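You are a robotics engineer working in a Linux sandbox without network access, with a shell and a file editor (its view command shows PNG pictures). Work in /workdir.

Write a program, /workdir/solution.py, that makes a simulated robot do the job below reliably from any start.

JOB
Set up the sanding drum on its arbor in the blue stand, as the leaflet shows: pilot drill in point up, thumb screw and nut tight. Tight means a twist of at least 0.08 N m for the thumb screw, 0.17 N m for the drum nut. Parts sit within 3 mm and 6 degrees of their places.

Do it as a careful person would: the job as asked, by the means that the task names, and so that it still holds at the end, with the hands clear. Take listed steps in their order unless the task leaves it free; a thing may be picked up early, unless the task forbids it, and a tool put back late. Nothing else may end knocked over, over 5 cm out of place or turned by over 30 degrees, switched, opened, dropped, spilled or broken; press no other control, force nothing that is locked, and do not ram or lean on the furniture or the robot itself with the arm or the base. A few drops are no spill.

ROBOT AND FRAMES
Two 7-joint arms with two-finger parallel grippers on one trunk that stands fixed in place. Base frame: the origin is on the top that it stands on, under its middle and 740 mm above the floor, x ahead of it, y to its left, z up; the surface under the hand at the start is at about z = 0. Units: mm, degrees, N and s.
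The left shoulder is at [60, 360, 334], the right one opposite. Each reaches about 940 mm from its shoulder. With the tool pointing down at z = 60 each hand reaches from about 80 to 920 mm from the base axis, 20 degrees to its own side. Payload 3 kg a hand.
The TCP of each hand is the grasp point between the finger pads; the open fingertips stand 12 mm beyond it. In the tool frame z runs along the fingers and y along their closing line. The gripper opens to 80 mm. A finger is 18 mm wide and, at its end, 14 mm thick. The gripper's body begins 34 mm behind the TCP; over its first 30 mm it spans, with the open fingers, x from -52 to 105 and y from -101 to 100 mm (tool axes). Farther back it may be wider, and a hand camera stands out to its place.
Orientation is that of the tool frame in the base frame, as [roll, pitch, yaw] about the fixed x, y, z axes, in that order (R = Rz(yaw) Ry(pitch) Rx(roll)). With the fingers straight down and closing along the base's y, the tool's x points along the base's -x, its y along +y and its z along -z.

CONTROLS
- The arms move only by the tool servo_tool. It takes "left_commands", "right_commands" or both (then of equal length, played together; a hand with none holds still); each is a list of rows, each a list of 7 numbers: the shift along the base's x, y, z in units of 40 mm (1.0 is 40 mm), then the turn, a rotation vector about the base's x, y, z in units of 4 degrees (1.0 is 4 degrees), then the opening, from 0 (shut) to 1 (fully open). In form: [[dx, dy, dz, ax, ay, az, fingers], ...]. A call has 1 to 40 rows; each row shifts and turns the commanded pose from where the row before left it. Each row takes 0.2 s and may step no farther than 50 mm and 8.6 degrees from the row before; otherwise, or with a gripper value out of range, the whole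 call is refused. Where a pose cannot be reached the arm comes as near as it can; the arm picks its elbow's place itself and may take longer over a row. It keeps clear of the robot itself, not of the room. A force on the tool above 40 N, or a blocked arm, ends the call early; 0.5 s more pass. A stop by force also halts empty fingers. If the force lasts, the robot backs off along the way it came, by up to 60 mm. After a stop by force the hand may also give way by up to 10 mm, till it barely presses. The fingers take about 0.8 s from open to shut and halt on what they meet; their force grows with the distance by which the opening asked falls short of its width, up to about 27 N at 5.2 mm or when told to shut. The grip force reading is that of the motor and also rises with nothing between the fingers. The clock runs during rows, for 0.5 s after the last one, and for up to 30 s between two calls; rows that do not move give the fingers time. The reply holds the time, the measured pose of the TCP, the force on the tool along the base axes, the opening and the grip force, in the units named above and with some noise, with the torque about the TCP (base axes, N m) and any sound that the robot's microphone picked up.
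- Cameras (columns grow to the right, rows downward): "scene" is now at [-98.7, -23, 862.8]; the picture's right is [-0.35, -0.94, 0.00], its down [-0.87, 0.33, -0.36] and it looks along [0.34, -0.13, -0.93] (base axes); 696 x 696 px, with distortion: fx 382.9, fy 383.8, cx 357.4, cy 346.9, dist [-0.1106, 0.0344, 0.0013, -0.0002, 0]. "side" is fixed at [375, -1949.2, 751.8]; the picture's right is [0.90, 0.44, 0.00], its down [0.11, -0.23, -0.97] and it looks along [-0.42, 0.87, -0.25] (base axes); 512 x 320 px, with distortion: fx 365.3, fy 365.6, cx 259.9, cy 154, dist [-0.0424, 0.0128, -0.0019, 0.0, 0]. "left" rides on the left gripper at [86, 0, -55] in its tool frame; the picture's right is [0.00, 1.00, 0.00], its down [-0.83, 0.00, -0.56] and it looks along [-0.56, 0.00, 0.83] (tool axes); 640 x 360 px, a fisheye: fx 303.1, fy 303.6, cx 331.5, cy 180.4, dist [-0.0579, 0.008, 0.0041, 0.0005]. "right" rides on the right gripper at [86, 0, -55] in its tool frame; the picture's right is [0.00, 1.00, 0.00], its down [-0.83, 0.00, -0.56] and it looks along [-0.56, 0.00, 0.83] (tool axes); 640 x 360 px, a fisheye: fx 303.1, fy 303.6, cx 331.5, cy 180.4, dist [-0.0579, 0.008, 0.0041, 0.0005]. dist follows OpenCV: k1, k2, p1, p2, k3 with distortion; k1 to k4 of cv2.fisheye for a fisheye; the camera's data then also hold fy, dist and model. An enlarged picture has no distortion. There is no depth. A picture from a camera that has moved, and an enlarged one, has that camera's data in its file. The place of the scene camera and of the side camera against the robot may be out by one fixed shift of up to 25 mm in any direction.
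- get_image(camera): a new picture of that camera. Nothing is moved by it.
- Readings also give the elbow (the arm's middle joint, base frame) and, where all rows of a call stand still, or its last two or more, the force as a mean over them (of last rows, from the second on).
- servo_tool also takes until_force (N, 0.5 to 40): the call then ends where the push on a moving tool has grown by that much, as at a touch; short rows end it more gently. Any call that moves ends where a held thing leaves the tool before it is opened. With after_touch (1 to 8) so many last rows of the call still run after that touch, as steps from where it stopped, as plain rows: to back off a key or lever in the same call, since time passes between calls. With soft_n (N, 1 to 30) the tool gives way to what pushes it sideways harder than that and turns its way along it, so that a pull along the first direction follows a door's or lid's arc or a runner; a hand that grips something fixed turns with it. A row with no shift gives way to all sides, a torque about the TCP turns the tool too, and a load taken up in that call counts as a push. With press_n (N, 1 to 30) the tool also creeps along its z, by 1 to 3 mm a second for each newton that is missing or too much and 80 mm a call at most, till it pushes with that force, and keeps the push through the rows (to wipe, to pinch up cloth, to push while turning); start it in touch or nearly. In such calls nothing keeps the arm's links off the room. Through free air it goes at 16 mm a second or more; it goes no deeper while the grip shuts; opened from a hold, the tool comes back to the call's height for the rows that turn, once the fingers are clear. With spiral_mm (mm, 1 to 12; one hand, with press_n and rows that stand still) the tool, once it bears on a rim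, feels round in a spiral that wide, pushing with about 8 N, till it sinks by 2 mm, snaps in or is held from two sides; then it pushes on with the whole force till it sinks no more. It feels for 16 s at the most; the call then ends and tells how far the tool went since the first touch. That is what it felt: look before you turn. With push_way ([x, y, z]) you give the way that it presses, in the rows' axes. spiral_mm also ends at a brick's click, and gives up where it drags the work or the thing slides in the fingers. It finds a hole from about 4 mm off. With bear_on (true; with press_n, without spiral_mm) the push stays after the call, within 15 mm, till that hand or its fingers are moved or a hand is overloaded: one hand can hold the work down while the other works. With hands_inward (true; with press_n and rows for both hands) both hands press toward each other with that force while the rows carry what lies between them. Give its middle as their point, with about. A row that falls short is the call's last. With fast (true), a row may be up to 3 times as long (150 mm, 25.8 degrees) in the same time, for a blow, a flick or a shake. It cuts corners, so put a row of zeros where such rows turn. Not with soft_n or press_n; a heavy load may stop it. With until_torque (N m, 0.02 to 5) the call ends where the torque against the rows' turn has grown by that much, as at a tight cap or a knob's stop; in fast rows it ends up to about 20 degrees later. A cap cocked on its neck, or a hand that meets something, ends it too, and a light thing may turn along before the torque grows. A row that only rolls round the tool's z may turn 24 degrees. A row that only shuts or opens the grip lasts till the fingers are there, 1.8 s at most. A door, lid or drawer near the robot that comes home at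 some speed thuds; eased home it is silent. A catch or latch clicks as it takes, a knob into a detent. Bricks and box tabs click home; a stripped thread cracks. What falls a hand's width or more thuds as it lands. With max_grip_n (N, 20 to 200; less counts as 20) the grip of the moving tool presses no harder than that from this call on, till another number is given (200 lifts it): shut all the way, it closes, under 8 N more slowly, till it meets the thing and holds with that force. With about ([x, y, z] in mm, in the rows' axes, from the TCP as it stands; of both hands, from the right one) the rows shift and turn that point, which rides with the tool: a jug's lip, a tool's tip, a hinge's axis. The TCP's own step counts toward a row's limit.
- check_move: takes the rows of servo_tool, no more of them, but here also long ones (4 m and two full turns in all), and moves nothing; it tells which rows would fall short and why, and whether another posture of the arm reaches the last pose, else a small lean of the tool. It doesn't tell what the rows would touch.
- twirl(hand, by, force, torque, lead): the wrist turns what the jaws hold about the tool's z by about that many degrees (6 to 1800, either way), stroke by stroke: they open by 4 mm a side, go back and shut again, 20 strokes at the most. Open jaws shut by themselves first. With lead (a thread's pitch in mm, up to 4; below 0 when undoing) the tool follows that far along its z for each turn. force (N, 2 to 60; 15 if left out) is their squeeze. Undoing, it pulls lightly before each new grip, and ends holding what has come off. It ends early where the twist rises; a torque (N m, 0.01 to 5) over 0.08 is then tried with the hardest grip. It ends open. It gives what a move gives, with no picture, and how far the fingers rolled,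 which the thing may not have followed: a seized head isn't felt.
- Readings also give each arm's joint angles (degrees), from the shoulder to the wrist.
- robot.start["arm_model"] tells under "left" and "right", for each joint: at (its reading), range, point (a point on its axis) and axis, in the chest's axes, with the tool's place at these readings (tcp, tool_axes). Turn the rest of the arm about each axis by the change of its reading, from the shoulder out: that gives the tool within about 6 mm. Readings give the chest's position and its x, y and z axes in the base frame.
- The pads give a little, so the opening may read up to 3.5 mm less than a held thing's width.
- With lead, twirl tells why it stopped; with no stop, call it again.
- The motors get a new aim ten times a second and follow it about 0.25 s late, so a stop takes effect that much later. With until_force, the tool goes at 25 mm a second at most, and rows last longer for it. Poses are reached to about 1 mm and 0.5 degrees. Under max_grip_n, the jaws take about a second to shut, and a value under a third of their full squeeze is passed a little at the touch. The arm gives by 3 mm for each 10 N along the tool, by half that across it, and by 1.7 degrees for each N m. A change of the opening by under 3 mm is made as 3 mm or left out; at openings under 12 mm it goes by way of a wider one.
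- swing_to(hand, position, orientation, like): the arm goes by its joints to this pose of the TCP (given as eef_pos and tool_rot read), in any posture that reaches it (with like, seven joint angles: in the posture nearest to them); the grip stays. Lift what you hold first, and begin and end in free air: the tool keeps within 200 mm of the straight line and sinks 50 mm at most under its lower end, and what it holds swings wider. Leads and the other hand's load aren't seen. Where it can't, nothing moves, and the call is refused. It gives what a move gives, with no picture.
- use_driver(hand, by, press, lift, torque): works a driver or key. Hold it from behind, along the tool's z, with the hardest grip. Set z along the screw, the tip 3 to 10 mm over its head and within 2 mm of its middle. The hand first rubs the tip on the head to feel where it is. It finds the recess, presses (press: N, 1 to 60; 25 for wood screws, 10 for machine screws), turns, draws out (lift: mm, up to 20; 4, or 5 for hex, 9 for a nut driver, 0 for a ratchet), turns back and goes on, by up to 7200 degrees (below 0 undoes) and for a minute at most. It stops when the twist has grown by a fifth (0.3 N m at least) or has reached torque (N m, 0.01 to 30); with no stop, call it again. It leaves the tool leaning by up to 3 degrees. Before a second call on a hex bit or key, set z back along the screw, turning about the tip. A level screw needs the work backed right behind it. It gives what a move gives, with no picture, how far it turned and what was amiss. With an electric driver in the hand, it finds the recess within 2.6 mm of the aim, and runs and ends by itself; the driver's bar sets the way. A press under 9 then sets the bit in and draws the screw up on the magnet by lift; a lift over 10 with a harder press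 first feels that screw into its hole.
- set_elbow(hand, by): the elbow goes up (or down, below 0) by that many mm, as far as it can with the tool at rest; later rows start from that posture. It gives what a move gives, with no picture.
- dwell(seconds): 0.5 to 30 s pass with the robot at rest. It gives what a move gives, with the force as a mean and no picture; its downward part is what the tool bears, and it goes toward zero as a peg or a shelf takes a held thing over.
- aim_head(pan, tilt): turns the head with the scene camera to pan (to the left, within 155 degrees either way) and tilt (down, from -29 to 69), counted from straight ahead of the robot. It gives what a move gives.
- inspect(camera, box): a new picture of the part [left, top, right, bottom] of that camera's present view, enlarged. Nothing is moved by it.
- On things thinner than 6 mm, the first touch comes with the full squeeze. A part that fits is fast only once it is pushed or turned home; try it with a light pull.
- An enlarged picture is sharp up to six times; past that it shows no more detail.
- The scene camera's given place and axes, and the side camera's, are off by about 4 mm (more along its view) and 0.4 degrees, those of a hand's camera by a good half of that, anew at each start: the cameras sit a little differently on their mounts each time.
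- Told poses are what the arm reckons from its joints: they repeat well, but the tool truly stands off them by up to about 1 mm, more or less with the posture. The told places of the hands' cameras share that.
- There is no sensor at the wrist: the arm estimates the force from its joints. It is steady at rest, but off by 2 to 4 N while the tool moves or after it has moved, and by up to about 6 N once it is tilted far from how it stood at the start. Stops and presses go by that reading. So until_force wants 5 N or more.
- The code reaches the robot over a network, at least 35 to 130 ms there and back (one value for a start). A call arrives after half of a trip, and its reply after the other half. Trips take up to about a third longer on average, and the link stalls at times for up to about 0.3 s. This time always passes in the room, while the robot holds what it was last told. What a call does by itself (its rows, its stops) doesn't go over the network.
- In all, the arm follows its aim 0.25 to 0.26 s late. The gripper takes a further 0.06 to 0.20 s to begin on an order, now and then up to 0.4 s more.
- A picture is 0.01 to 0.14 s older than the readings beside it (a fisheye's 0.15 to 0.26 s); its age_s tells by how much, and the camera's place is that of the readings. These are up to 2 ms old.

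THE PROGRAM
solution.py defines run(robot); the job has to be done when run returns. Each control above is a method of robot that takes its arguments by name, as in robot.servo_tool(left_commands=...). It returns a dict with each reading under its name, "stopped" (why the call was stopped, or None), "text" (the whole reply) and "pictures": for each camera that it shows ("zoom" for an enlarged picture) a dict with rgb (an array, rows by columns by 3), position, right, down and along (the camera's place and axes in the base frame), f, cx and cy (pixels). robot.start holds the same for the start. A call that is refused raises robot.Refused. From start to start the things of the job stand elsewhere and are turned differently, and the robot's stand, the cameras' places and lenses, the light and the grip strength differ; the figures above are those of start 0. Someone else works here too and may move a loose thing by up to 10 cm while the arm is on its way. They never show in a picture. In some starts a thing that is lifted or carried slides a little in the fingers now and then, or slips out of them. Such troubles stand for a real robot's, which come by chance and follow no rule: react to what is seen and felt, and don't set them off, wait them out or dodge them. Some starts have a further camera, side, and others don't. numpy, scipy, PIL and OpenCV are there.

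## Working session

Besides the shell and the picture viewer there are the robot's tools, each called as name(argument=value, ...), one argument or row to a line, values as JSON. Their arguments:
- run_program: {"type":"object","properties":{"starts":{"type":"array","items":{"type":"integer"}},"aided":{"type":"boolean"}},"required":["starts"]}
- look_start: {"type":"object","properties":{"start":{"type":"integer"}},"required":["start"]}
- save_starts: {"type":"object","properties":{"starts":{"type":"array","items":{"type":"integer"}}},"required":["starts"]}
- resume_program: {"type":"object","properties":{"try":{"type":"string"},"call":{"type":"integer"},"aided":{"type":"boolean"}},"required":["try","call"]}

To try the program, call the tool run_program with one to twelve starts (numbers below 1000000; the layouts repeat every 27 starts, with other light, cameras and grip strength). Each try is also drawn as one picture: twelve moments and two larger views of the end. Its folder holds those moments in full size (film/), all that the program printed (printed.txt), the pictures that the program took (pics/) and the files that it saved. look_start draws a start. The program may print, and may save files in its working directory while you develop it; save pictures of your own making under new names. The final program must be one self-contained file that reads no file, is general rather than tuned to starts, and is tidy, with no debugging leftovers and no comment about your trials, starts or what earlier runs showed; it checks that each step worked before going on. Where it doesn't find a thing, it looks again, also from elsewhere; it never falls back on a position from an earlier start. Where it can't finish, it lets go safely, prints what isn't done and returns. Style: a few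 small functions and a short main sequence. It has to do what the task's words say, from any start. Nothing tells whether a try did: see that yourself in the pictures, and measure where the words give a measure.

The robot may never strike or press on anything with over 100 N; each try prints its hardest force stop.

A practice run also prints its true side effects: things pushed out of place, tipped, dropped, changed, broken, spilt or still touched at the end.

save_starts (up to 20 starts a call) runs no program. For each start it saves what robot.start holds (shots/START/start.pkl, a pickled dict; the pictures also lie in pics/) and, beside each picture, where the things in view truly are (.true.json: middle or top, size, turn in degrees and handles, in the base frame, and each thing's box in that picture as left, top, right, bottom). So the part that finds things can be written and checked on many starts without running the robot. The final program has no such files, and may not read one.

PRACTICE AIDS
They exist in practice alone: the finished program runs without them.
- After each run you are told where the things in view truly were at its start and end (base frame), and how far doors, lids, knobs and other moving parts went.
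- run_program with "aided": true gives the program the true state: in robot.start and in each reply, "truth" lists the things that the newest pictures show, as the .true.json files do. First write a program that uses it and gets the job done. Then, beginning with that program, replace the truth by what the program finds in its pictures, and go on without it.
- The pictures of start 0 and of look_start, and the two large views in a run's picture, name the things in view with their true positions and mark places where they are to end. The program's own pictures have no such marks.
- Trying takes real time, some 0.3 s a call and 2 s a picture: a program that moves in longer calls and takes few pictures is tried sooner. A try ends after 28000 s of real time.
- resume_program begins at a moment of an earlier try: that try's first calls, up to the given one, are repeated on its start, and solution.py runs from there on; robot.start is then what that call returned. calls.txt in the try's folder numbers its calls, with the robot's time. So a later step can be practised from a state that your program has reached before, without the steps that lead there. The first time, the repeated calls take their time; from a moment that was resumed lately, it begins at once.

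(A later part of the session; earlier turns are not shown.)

View /workdir/v/a.png

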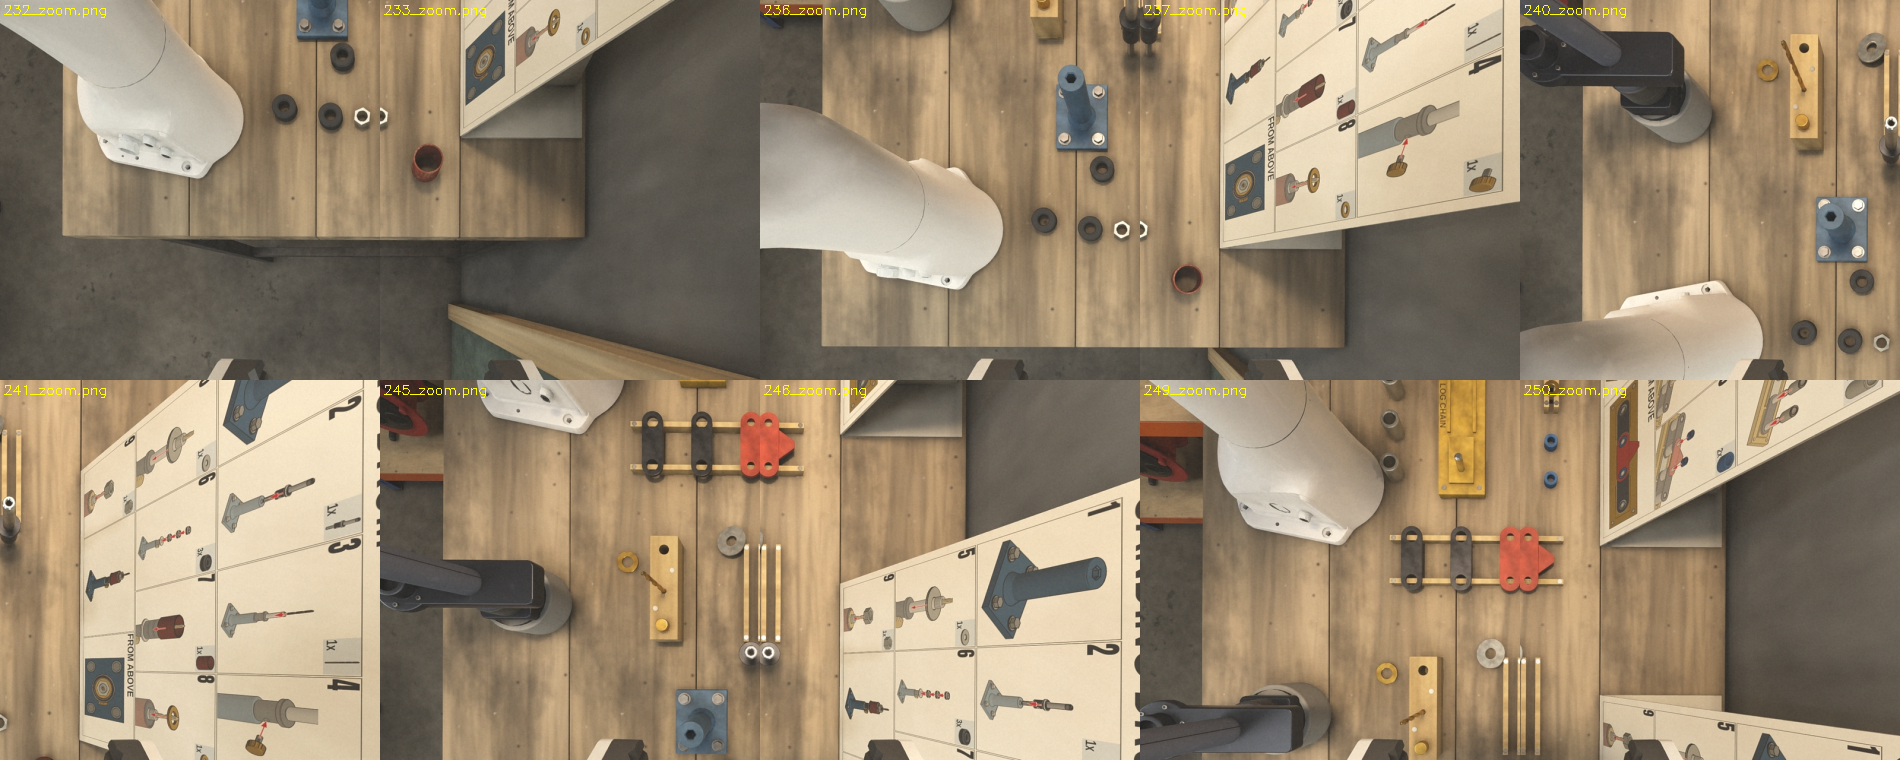

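```bash
cd /workdir && ls && cat dev.py && cat kin.py && cat solution.py
```

```text
__pycache__
dev.py
kin.py
last.sh
mont.py
pics
runs
shots
show.py
solution.py
start0
v
import numpy as np, time, os, json, cv2
from scipy.spatial.transform import Rotation as Ro
np.set_printoptions(precision=2,suppress=True,linewidth=200)
def pose(r,h): return np.array(r[h+'_eef_pos']), Ro.from_euler('xyz',r[h+'_tool_rot'],degrees=True).as_matrix()
def down(yaw,pitch=0):
    return Ro.from_euler('z',yaw,degrees=True).as_matrix()@np.diag([-1.,1,-1])@Ro.from_euler('y',pitch,degrees=True).as_matrix()
S={'g':{'left':1,'right':1}}
def rep(tag,r,h):
    S['r']=r
    print(tag,h[0],r['t'],r[h+'_eef_pos'],r[h+'_tool_rot'],'F',r.get(h+'_mean force',r[h+'_wrist_force']),'T',r[h+'_ft_torque'],'w',r[h+'_grip_width'],r[h+'_finger_force'],'q',r[h+'_joint angles'])
    for l in r['text'].split('\n'):
        if not l.startswith(('t:','left','right','chest','head','stops so')): print('   >',l[:200])
    return r
def go(robot,h,p=None,R=None,g=None,step=40,still=2,d=None,**kw):
    p0,R0=S.get(h) or pose(S['r'],h)
    if g is None: g=S['g'][h]
    S['g'][h]=g
    if d is not None: p=p0+d
    d=np.array(p)-p0 if p is not None else np.zeros(3)
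    w=Ro.from_matrix(R@R0.T).as_rotvec(degrees=True) if R is not None else np.zeros(3)
    n=min(38,int(max(np.linalg.norm(d)/step,np.linalg.norm(w)/8))+1)
    r=robot.servo_tool(**{h+'_commands':[list(d/n/40)+list(w/n/4)+[g]]*n+[[0]*6+[g]]*still},**kw)
    S[h]=(p0+d,Ro.from_rotvec(w,degrees=True).as_matrix()@R0)
    if r['stopped'] or 'press_n' in kw or np.linalg.norm(pose(r,h)[0]-S[h][0])>3: S[h]=None
    return rep(f'go {np.round(p0+d,1)} {kw or ""}',r,h)
def proj(c,P):
    d=np.array(P,float)-c['position']; x,y,z=d@np.array(c['right']),d@np.array(c['down']),d@np.array(c['along'])
    if c.get('model')!='fisheye': return np.stack([c['cx']+c['f']*x/z,c['cy']+c['f']*y/z],-1)
    th=np.arctan2(np.hypot(x,y),z); k=c['dist']; rd=th*(1+k[0]*th**2+k[1]*th**4+k[2]*th**6+k[3]*th**8)
    return np.stack([c['cx']+c['f']*rd*x/np.hypot(x,y), c['cy']+c['fy']*rd*y/np.hypot(x,y)],-1)
def ray(c,uv):
    uv=np.array(uv,float)
    x,y=(uv[...,0]-c['cx'])/c['f'],(uv[...,1]-c['cy'])/c.get('fy',c['f'])
    d=x[...,None]*np.array(c['right'])+y[...,None]*np.array(c['down'])+np.array(c['along'])
    return d/np.linalg.norm(d,axis=-1,keepdims=True)
def zoom(robot,h,P,mm):
    c=dict(f=303.1,fy=303.6,cx=331.5,cy=180.4,dist=[-0.0579,0.008,0.0041,0.0005],model='fisheye'); p,R=pose(S['r'],h)
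    c.update(position=p+R@[86,0,-55],right=R[:,1],down=R@[-.829,0,-.559],along=R@[-.559,0,.829])
    u,v=proj(c,P); w=min(170,max(20,303*mm/np.linalg.norm(P-c['position'])))
    u=np.clip(u,w,640-w); v=np.clip(v,w,360-w)
    r=robot.inspect(camera=h,box=[int(u-w),int(v-w),int(u+w),int(v+w)])
    return r['pictures']['zoom']
def load(path):
    c=json.load(open(path.replace('.png','.json')))
    for k in ('position','right','down','along'): c[k]=np.array(c[k])
    c['rgb']=cv2.imread(path)[...,::-1].copy(); return c
def ortho(c,o,ex,ey,w,h,s):
    "plane through o, w x h mm, s px/mm"
    X,Y=np.meshgrid((np.arange(int(w*s))/s-w/2),(np.arange(int(h*s))/s-h/2))
    uv=proj(c,np.array(o)+X[...,None]*np.array(ex)+Y[...,None]*np.array(ey)).astype(np.float32)
    return cv2.remap(c['rgb'],uv[...,0],uv[...,1],cv2.INTER_CUBIC)
def grid(im,w,h,s,d=10):
    im=np.ascontiguousarray(im[...,::-1]); o=im.copy()
    for x in np.arange(-int(w/2/d)*d,w/2,d):
        cv2.line(o,(int((x+w/2)*s),0),(int((x+w/2)*s),im.shape[0]),(0,255,0),1); cv2.putText(im,f'{x:g}',(int((x+w/2)*s)+1,im.shape[0]-4),0,0.35,(0,255,255),1)
    for y in np.arange(-int(h/2/d)*d,h/2,d):
        cv2.line(o,(0,int((y+h/2)*s)),(im.shape[1],int((y+h/2)*s)),(0,255,0),1); cv2.putText(im,f'{y:g}',(2,int((y+h/2)*s)-1),0,0.35,(0,255,255),1)
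    return cv2.addWeighted(im,0.8,o,0.2,0)

def swing(robot,h,p,R,like=None):
    kw={'like':list(like)} if like is not None else {}
    r=robot.swing_to(hand=h,position=[float(x) for x in p],orientation=list(Ro.from_matrix(R).as_euler('xyz',degrees=True)),**kw)
    S[h]=(np.array(p,float),R); return rep('swing',r,h)
A=np.array
import numpy as np
from scipy.spatial.transform import Rotation as Ro
def skew(a): return np.array([[0,-a[2],a[1]],[a[2],0,-a[0]],[-a[1],a[0],0]])
class Arm:
    def __init__(s,start,h):
        m=start['arm_model'][h]; c=np.array(start['chest position']); s.h=h
        s.at=np.array(m['at']); s.lim=np.array(m['range']); s.pt=np.array(m['point'])+c
        s.ax=np.array(m['axis']); s.ax/=np.linalg.norm(s.ax,axis=1)[:,None]
        s.tcp=np.array(m['tcp'])+c; s.R=Ro.from_matrix(np.array(m['tool_axes']).T).as_matrix()
        s.K=np.array([skew(a) for a in s.ax]); s.K2=s.K@s.K
    def fk(s,q):
        q=np.atleast_2d(q); n=len(q); t=np.radians(q-s.at)
        R=np.tile(np.eye(3),(n,1,1)); p=np.zeros((n,3)); P=[];A=[]
        for j in range(7):
            P.append(R@s.pt[j]+p); A.append(R@s.ax[j])
            Rj=np.eye(3)+np.sin(t[:,j,None,None])*s.K[j]+(1-np.cos(t[:,j,None,None]))*s.K2[j]
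            R=R@Rj; p=P[-1]-R@s.pt[j]
        return R@s.tcp+p,R@s.R,np.stack(P,1),np.stack(A,1)
    def ik(s,p,R,q,it=60,margin=3):
        q=np.array(q,float)
        for i in range(it):
            pe,Re,P,A=s.fk(q)
            e=np.hstack([(p-pe)/300,Ro.from_matrix(R@Re.transpose(0,2,1)).as_rotvec()])
            J=np.concatenate([np.cross(A,pe[:,None]-P)/300,A],2).transpose(0,2,1)
            for k in range(2):
                dq=(J.transpose(0,2,1)@np.linalg.solve(J@J.transpose(0,2,1)+1e-3*np.eye(6),e[...,None]))[...,0]
                stuck=((q<=s.lim[:,0]+margin)&(dq<0))|((q>=s.lim[:,1]-margin)&(dq>0))
                J=J*~stuck[:,None,:]
            dq=np.degrees(dq); dq/=np.maximum(1,np.abs(dq).max(1,keepdims=True)/25)
            q=np.clip(q+dq,s.lim[:,0]+margin,s.lim[:,1]-margin)
        return q,np.linalg.norm(e,axis=1)<0.003
import sys; sys.path.insert(0,'/workdir')
from dev import *
def run(robot):
    S['r']=robot.start
    h='right'
    go(robot,'left',[400,300,400],down(0))
    go(robot,'right',[400,-400,400],down(0))
    swing(robot,'left',[130,800,400],down(80),[-80,-10,0,125,0,65,0])
    swing(robot,h,[420,-360,300],down(0),[0,-30,0,150,0,60,0])
    p0,R0=S[h]
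    def chk(P,R):
        w=Ro.from_matrix(R@R0.T).as_rotvec(degrees=True)
        H=A(P)-R[:,2]*120; H[2]=max(H[2],230)
        rows=[list((H-p0)/40)+list(w/4)+[.7], list((A(P)-R[:,2]*80-H)/40)+[0,0,0,.7],list(R[:,2]*80/40)+[0,0,0,.7]]
        return robot.check_move(right_commands=rows)
    print(chk([400,-200,12],down(0)))
    for P in ([267,-367,14],[172,-294,14],[80,-507,14],[63,-178,40],[67,-89,14],[156,-154,14],[118,80,100],[303,-436,100],[624,168,100],[367,239,13],[292,-241,14]):
        az=np.degrees(np.arctan2(P[1]+360,P[0]-60)); t=time.time(); why=set()
        out=[]
        for lean in (0,15,30,45):
            s=''
            for dy in (-90,-45,0,45,90):
                r=chk(P,down(az+dy,lean)); ok='short' not in r['text']
                s+='+' if ok else '-'
                if not ok: why.add(r['text'].split('(',1)[1].split(';')[0][:45])
            out.append(f'{lean}:{s}')
        print(P,round(np.hypot(P[0]-60,P[1]+360)),' '.join(out),round(time.time()-t),why)
    for y in (-620,-445,-270,-95,80):
        go(robot,h,[330,y-41,330],down(-90,34),1)
        robot.get_image(camera=h)
        for u in (215,448): robot.inspect(camera=h,box=[u-125,0,u+125,250])
    print('.'*2000)
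```

```bash
cd /workdir && ls runs runs/013_start7 runs/013_start7/pics | head -80; cat mont.py last.sh show.py
```

```text
runs:
002_start0
004_start0
005_start0
006_start0
007_start0
008_start0
009_start0
010_start0
011_start0
012_start0
013_start7

runs/013_start7:
calls.txt
film
film.png
pics
printed.txt
solution.py

runs/013_start7/pics:
000_left.json
000_left.png
000_right.json
000_right.png
000_scene.json
000_scene.png
000_side.json
000_side.png
231_right.json
231_right.png
232_zoom.json
232_zoom.png
233_zoom.json
233_zoom.png
235_right.json
235_right.png
236_zoom.json
236_zoom.png
237_zoom.json
237_zoom.png
239_right.json
239_right.png
240_zoom.json
240_zoom.png
241_zoom.json
241_zoom.png
244_right.json
244_right.png
245_zoom.json
245_zoom.png
246_zoom.json
246_zoom.png
248_right.json
248_right.png
249_zoom.json
249_zoom.png
250_zoom.json
250_zoom.png
import sys,cv2,numpy as np
def mont(files,out,cols=3,w=None,labels=None):
    ims=[cv2.imread(f) if isinstance(f,str) else f for f in files]
    if w: ims=[cv2.resize(i,(w,int(i.shape[0]*w/i.shape[1])),interpolation=cv2.INTER_AREA) for i in ims]
    H=max(i.shape[0] for i in ims);W=max(i.shape[1] for i in ims)
    rows=(len(ims)+cols-1)//cols
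    M=np.zeros((rows*H,cols*W,3),np.uint8)
    for k,i in enumerate(ims):
        i=i.copy()
        l=labels[k] if labels else (files[k].split('/')[-1] if isinstance(files[k],str) else str(k))
        cv2.putText(i,l,(3,14),cv2.FONT_HERSHEY_SIMPLEX,0.45,(0,255,255),1)
        M[k//cols*H:k//cols*H+i.shape[0],k%cols*W:k%cols*W+i.shape[1]]=i
    cv2.imwrite(out,M)
if __name__=='__main__':
    mont(sys.argv[4:],sys.argv[1],int(sys.argv[2]),int(sys.argv[3]) or None)
R=$(ls -d runs/* | tail -1); cat $R/printed.txt | sed 's/ q \[.*//' | cut -c1-260; python3 mont.py v/a.png ${1:-5} ${2:-320} $R/pics/*zoom.png
import json,pickle,sys
for s in range(17):
    d=pickle.load(open(f'shots/{s}/start.pkl','rb'))
    T={}
    import glob
    for f in glob.glob(f'shots/{s}/pics/*.true.json'):
        for t in json.load(open(f))['things']:
            T[(t['name'],tuple(t['centre']))]=t
    print('==',s,list(d['pictures']),d['left_eef_pos'],d['left_tool_rot'],d['right_eef_pos'],d['right_tool_rot'],d.get('head pan, tilt'),d['chest position'],d['pictures']['scene']['position'],d['pictures']['scene']['f'],d['pictures']['scene']['rgb'].shape,d['pictures']['left']['f'],d['pictures']['left']['rgb'].shape)
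    print('; '.join(f"{t['name']} {[int(c) for c in t['centre']]} y{int(t['yaw'])} t{t['tilt']}" for k,t in sorted(T.items())))
```

```bash
cd /workdir && python3 show.py | cut -c1-1400; python3 mont.py v/a.png 5 380 runs/013_start7/pics/*zoom.png
```

```text
== 0 ['scene', 'right', 'left', 'side'] [626.8, 5.9, 298.9] [-179.9, 0.1, 180.0] [489.7, -484.8, 363.4] [180.0, 0.0, 179.8] [-20.5, 68.8] [0.1, -0.2, 333.8] [-98.7 -23.  862.8] 382.9 (696, 696, 3) 303.1 (360, 640, 3)
brass washer [159, 123, 2] y-140 t0; drum nut [411, -397, 6] y86 t0; leaflet [595, -138, 133] y-94 t0; pilot drill [305, 60, 59] y90 t0; rubber ring [267, -367, 6] y-67 t0; rubber ring [296, -218, 6] y103 t0; rubber ring [440, -320, 6] y-71 t0; sanding arbor [303, -89, 55] y-177 t0; sanding sleeve [197, -221, 18] y-137 t0; spur plate [442, 290, 14] y-90 t0; thumb screw [305, 10, 34] y90 t0; wide washer [394, 79, 2] y88 t0
== 1 ['scene', 'right', 'left', 'side'] [550.4, 185.6, 348.3] [-180.0, 0.0, 179.9] [525.2, -284.7, 369.1] [-180.0, 0.1, 179.9] None [0.0, 0.0, 334.1] [  188.2 -1130.5  1408.4] 401.1 (696, 696, 3) 303.1 (360, 640, 3)
brass washer [322, 44, 2] y156 t0; drum nut [396, -111, 6] y156 t0; inner plate [305, 340, 14] y-90 t0; leaflet [586, -78, 133] y-91 t0; pilot drill [255, 110, 59] y90 t0; rubber ring [181, -17, 6] y174 t0; rubber ring [186, -200, 6] y-121 t0; rubber ring [435, -35, 6] y171 t0; sanding arbor [444, 91, 55] y80 t0; sanding sleeve [423, -224, 18] y160 t0; spur plate [392, 340, 14] y-90 t0; thumb screw [255, 60, 34] y90 t0; wide washer [380, 202, 9] y95 t20
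== 2 ['scene', 'right', 'left', 'side'] [555.4, 70.9, 321.5] [180.0, 0.0, -180.0] [446.2, -265.3, 321.5] [-180.0, 0.0, -179.9] None [-0.0, -0.1, 334.1] [  -10.5 -1756.2  1447.9] 439.9 (696, 696, 3) 303.1 (360, 640, 3)
brass washer [449, -197, 2] y118 t0; drum nut [433, -291, 6] y-2 t0; inner plate [355, 290, 14] y-90 t0; leaflet [616, -42, 133] y-89 t0; pilot drill [305, 60, 59] y90 t0; rubber ring [156, -154, 6] y82 t0; rubber ring [292, -241, 6] y-49 t0; rubber ring [440, -94, 6] y6 t0; sanding arbor [275, -83, 55] y160 t0; sanding sleeve [255, -146, 18] y-97 t0; spur plate [442, 290, 14] y-90 t0; thumb screw [305, 10, 34] y90 t0; wide washer [396, 136, 2] y81 t0
== 3 ['scene', 'right', 'left', 'side'] [527.7, -42.4, 351.3] [-179.9, 0.0, -180.0] [437.2, -464.0, 361.1] [-180.0, 0.1, -179.9] None [0.1, -0.1, 334.1] [ -207.7 -1654.9  1387.6] 342.7 (696, 696, 3) 303.1 (360, 640, 3)
brass washer [398, -41, 2] y73 t0; drum nut [295, -546, 6] y2 t0; inner plate [280, 90, 14] y-90 t0; inner plate [355, 90, 14] y-90 t0; leaflet [624, -456, 133] y-95 t0; lock collar [465, 217, 6] y90 t0; pilot drill [305, -140, 59] y90 t0; rubber ring [95, -528, 6] y-144 t0; rubber ring [214, -298, 6] y-104 t0; rubber ring [422, -465, 6] y-88 t0; sanding arbor [303, -436, 55] y99 t0; sanding sleeve [455, -605, 18] y-102 t0; spur plate [442, 90, 14] y-90 t0; thumb screw [305, -190, 34] y90 t0; wide washer [545, -146, 2] y60 t0
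== 4 ['scene', 'right', 'left', 'side'] [645.5, 177.1, 350.0] [180.0, 0.0, 180.0] [572.0, -388.0, 361.0] [180.0, 0.1, 180.0] [-11.5, 60.5] [-0.1, -0.0, 334.1] [-82.6 -15.7 873.1] 310.5 (696, 696, 3) 303.1 (360, 640, 3)
brass washer [301, -41, 13] y-76 t11; drum nut [385, -79, 6] y100 t0; leaflet [531, -102, 133] y-89 t0; pilot drill [255, 110, 59] y90 t0; rubber ring [115, -177, 6] y72 t0; rubber ring [226, -194, 6] y-153 t0; rubber ring [370, -307, 6] y147 t0; sanding arbor [158, 140, 55] y63 t0; sanding sleeve [376, -212, 18] y-102 t0; thumb screw [255, 60, 34] y90 t0; wide washer [324, 99, 2] y89 t0
== 5 ['scene', 'right', 'left', 'side'] [541.6, 143.5, 313.5] [180.0, 0.0, -180.0] [427.6, -361.4, 290.6] [-179.9, 0.0, 180.0] None [0.1, 0.2, 334.2] [ 551.2  -31.5 1527.8] 347.2 (696, 696, 3) 303.1 (360, 640, 3)
brass washer [398, -241, 2] y-85 t0; drum nut [344, -267, 6] y-74 t0; inner plate [280, 290, 14] y-90 t0; inner plate [355, 290, 14] y-90 t0; leaflet [639, -135, 133] y-90 t0; lock collar [465, 417, 6] y90 t0; pilot drill [305, 60, 59] y90 t0; rubber ring [333, -344, 6] y-149 t0; rubber ring [401, -378, 6] y25 t0; rubber ring [480, -93, 6] y-51 t0; sanding arbor [148, 57, 55] y-18 t0; sanding sleeve [490, -186, 18] y-8 t0; spur plate [442, 290, 14] y-90 t0; thumb screw [305, 10, 34] y90 t0; wide washer [432, 137, 14] y97 t0
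== 6 ['scene', 'right', 'left', 'side'] [553.6, -83.2, 322.9] [180.0, 0.0, 180.0] [335.7, -462.1, 294.8] [180.0, 0.0, 180.0] None [-0.1, -0.1, 334.0] [ -736.3 -2117.5  1404.2] 406.8 (696, 696, 3) 303.1 (360, 640, 3)
brass washer [462, -257, 2] y-25 t0; drum nut [426, -511, 6] y-46 t0; inner plate [280, 90, 14] y-90 t0; inner plate [355, 90, 14] y-90 t0; leaflet [626, -338, 133] y-92 t0; lock collar [465, 217, 6] y90 t0; pilot drill [305, -140, 59] y90 t0; rubber ring [80, -507, 6] y99 t0; rubber ring [249, -467, 6] y114 t0; rubber ring [385, -434, 6] y17 t0; sanding arbor [324, -356, 63] y166 t0; sanding sleeve [233, -287, 18] y82 t0; spur plate [442, 90, 14] y-90 t0; thumb screw [305, -190, 34] y90 t0; wide washer [368, -65, 2] y89 t0
== 7 ['scene', 'right', 'left', 'side'] [485.1, -21.1, 310.4] [-179.8, 0.1, -179.9] [415.7, -493.4, 308.0] [-180.0, 0.0, -180.0] None [-0.0, 0.1, 334.0] [  407.7 -1424.5   609.5] 380.0 (696, 696, 3) 303.1 (360, 640, 3)
brass washer [137, 65, 2] y157 t0; drum nut [318, -361, 6] y174 t0; leaflet [540, -178, 133] y-90 t0; pilot drill [205, 10, 59] y90 t0; rubber ring [197, -346, 6] y131 t0; rubber ring [269, -359, 6] y-89 t0; rubber ring [287, -266, 6] y-37 t0; sanding arbor [331, -81, 55] y160 t0; sanding sleeve [389, -437, 18] y27 t0; spur plate [342, 240, 14] y-90 t0; thumb screw [205, -40, 34] y90 t0; wide washer [301, 96, 8] y82 t16
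== 8 ['scene', 'right', 'left', 'side'] [517.4, 213.9, 339.3] [-180.0, 0.0, -179.9] [610.4, -279.5, 366.5] [-180.0, 0.0, 180.0] None [0.0, -0.1, 334.1] [  -42.  -1792.7  1449.2] 408.1 (696, 696, 3) 303.1 (360, 640, 3)
brass washer [408, -261, 10] y-75 t31; drum nut [464, -88, 6] y15 t0; inner plate [280, 340, 14] y-90 t0; inner plate [355, 340, 14] y-90 t0; leaflet [640, -106, 133] y-92 t0; lock collar [465, 467, 6] y90 t0; pilot drill [305, 110, 59] y90 t0; rubber ring [183, -83, 6] y-107 t0; rubber ring [333, -197, 6] y-164 t0; rubber ring [419, -241, 6] y-155 t0; sanding arbor [624, 168, 55] y149 t0; sanding sleeve [404, -354, 18] y84 t0; spur plate [442, 340, 14] y-90 t0; thumb screw [305, 60, 34] y90 t0; wide washer [499, 157, 2] y71 t0
== 9 ['scene', 'right', 'left', 'side'] [542.0, 139.2, 308.1] [180.0, 0.0, 180.0] [506.2, -389.7, 380.8] [180.0, 0.0, -179.9] None [0.0, 0.0, 334.2] [ 445.9 1034.4 1020.3] 433.3 (696, 696, 3) 303.1 (360, 640, 3)
brass washer [367, 239, 2] y158 t0; drum nut [213, -103, 6] y-61 t0; inner plate [305, 340, 14] y-90 t0; leaflet [570, -139, 133] y-92 t0; pilot drill [255, 110, 59] y90 t0; rubber ring [224, -38, 6] y-124 t0; rubber ring [253, -170, 6] y77 t0; rubber ring [388, -292, 6] y-116 t0; sanding arbor [410, -42, 55] y-28 t0; sanding sleeve [254, -319, 18] y-95 t0; spur plate [392, 340, 14] y-90 t0; thumb screw [255, 60, 34] y90 t0; wide washer [478, 144, 2] y71 t0
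== 10 ['scene', 'right', 'left', 'side'] [583.7, 201.8, 325.7] [-180.0, 0.0, -180.0] [471.9, -283.9, 330.9] [-180.0, -0.1, 180.0] [-9.8, 64.7] [-0.2, 0.1, 333.8] [-88.7 -12.2 867.6] 365.6 (696, 696, 3) 303.1 (360, 640, 3)
brass washer [329, 0, 2] y115 t0; drum nut [157, -90, 6] y21 t0; leaflet [539, 575, 133] y-90 t0; leaflet [542, -16, 133] y-91 t0; pilot drill [205, 110, 59] y90 t0; rubber ring [67, -89, 6] y33 t0; rubber ring [347, -88, 6] y-13 t0; rubber ring [348, -206, 6] y-48 t0; sanding arbor [118, 80, 55] y-55 t0; sanding sleeve [63, -178, 18] y-176 t0; spur plate [342, 340, 14] y-90 t0; thumb screw [205, 60, 34] y90 t0; wide washer [354, 131, 12] y94 t27
== 11 ['scene', 'right', 'left', 'side'] [554.7, -74.5, 290.5] [-180.0, 0.0, 180.0] [440.6, -507.2, 329.6] [-180.0, 0.0, -179.9] None [-0.1, 0.0, 334.0] [  233.5 -1328.1  1469.5] 426.4 (696, 696, 3) 303.1 (360, 640, 3)
brass washer [408, -466, 14] y40 t0; drum nut [305, -489, 6] y-69 t0; inner plate [305, 40, 14] y-90 t0; leaflet [582, -421, 133] y-88 t0; leaflet [589, 275, 133] y-90 t0; lock collar [415, 167, 6] y90 t0; lock collar [415, 225, 6] y90 t0; pilot drill [255, -190, 59] y90 t0; rubber ring [227, -535, 6] y-143 t0; rubber ring [344, -551, 6] y159 t0; rubber ring [397, -460, 6] y-18 t0; sanding arbor [169, -107, 55] y148 t0; sanding sleeve [174, -627, 18] y73 t0; spur plate [392, 40, 14] y-90 t0; thumb screw [255, -240, 34] y90 t0; wide washer [334, -173, 2] y113 t0
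== 12 ['scene', 'right', 'left', 'side'] [611.7, 145.2, 309.6] [180.0, 0.0, 180.0] [497.2, -249.5, 303.7] [179.9, 0.0, 179.6] [-11.2, 66.0] [-0.2, -0.1, 334.0] [-91.2 -13.5 866. ] 329.4 (696, 696, 3) 303.1 (360, 640, 3)
brass washer [373, -276, 2] y92 t0; drum nut [442, -50, 6] y-51 t0; leaflet [589, -85, 133] y-90 t0; pilot drill [255, 110, 59] y90 t0; rubber ring [242, -298, 6] y78 t0; rubber ring [324, 16, 6] y-154 t0; rubber ring [423, -186, 6] y-43 t0; sanding arbor [166, -10, 55] y50 t0; sanding sleeve [198, -84, 18] y11 t0; spur plate [392, 340, 14] y-90 t0; thumb screw [255, 60, 34] y90 t0; wide washer [385, 121, 14] y83 t0
== 13 ['scene', 'right', 'left', 'side'] [484.8, -12.8, 328.7] [180.0, 0.0, -180.0] [399.1, -537.4, 358.0] [-180.0, 0.0, -179.9] None [0.0, -0.1, 334.1] [ -590.8 -2071.8  1522.5] 408.5 (696, 696, 3) 303.1 (360, 640, 3)
brass washer [459, -411, 2] y93 t0; drum nut [465, -355, 6] y76 t0; inner plate [280, 90, 14] y-90 t0; inner plate [355, 90, 14] y-90 t0; leaflet [607, -434, 133] y-87 t0; lock collar [465, 217, 6] y90 t0; lock collar [465, 275, 6] y90 t0; pilot drill [305, -140, 59] y90 t0; rubber ring [168, -626, 6] y126 t0; rubber ring [249, -266, 6] y-16 t0; rubber ring [405, -545, 6] y34 t0; sanding arbor [404, -356, 55] y-171 t0; sanding sleeve [313, -452, 18] y128 t0; spur plate [442, 90, 14] y-90 t0; thumb screw [305, -190, 34] y90 t0; wide washer [539, -104, 2] y55 t0
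== 14 ['scene', 'right', 'left', 'side'] [541.3, 143.5, 289.0] [-180.0, 0.0, -180.0] [518.0, -289.1, 283.8] [-180.0, 0.0, -180.0] None [-0.0, 0.1, 334.1] [  373.9 -1176.5  1170.3] 417.6 (696, 696, 3) 303.1 (360, 640, 3)
brass washer [340, -147, 6] y81 t16; drum nut [178, -220, 6] y134 t0; inner plate [305, 340, 14] y-90 t0; leaflet [549, -148, 133] y-80 t0; lock collar [415, 467, 6] y90 t0; pilot drill [255, 110, 59] y90 t0; rubber ring [172, -294, 6] y-23 t0; rubber ring [250, -232, 6] y26 t0; rubber ring [308, -303, 6] y-135 t0; sanding arbor [154, 114, 55] y-36 t0; sanding sleeve [153, -72, 18] y130 t0; spur plate [392, 340, 14] y-90 t0; thumb screw [255, 60, 34] y90 t0; wide washer [466, 123, 2] y87 t0
== 15 ['scene', 'right', 'left', 'side'] [628.3, 28.2, 309.5] [-180.0, 0.0, 180.0] [386.3, -411.3, 381.4] [-180.0, 0.0, -180.0] None [0.0, -0.1, 333.8] [ -554.8 -1470.2  1504.5] 344.1 (696, 696, 3) 303.1 (360, 640, 3)
brass washer [397, -277, 2] y-59 t0; drum nut [313, -57, 6] y110 t0; leaflet [643, -164, 133] y-88 t0; pilot drill [305, 60, 59] y90 t0; rubber ring [283, -331, 6] y-159 t0; rubber ring [427, -400, 6] y105 t0; rubber ring [503, 58, 6] y172 t0; sanding arbor [440, -114, 55] y4 t0; sanding sleeve [264, -252, 18] y-153 t0; spur plate [442, 290, 14] y-90 t0; thumb screw [305, 10, 34] y90 t0; wide washer [433, 110, 14] y86 t0
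== 16 ['scene', 'right', 'left', 'side'] [634.1, 236.6, 294.2] [180.0, 0.0, -180.0] [498.6, -216.4, 326.8] [179.9, 0.2, 179.8] None [0.1, 0.0, 333.9] [ -289.8 -1435.3  1409.2] 348.9 (696, 696, 3) 303.1 (360, 640, 3)
brass washer [501, 31, 2] y-144 t0; drum nut [247, -92, 6] y-143 t0; inner plate [355, 340, 14] y-90 t0; leaflet [639, -85, 133] y-90 t0; leaflet [639, 575, 133] y-90 t0; lock collar [465, 467, 6] y90 t0; lock collar [465, 525, 6] y90 t0; pilot drill [305, 110, 59] y90 t0; rubber ring [226, 21, 6] y54 t0; rubber ring [373, 44, 6] y-103 t0; rubber ring [412, -183, 6] y-82 t0; sanding arbor [268, 199, 55] y16 t0; sanding sleeve [464, -338, 18] y50 t0; spur plate [442, 340, 14] y-90 t0; thumb screw [305, 60, 34] y90 t0; wide washer [423, 194, 10] y112 t23
```

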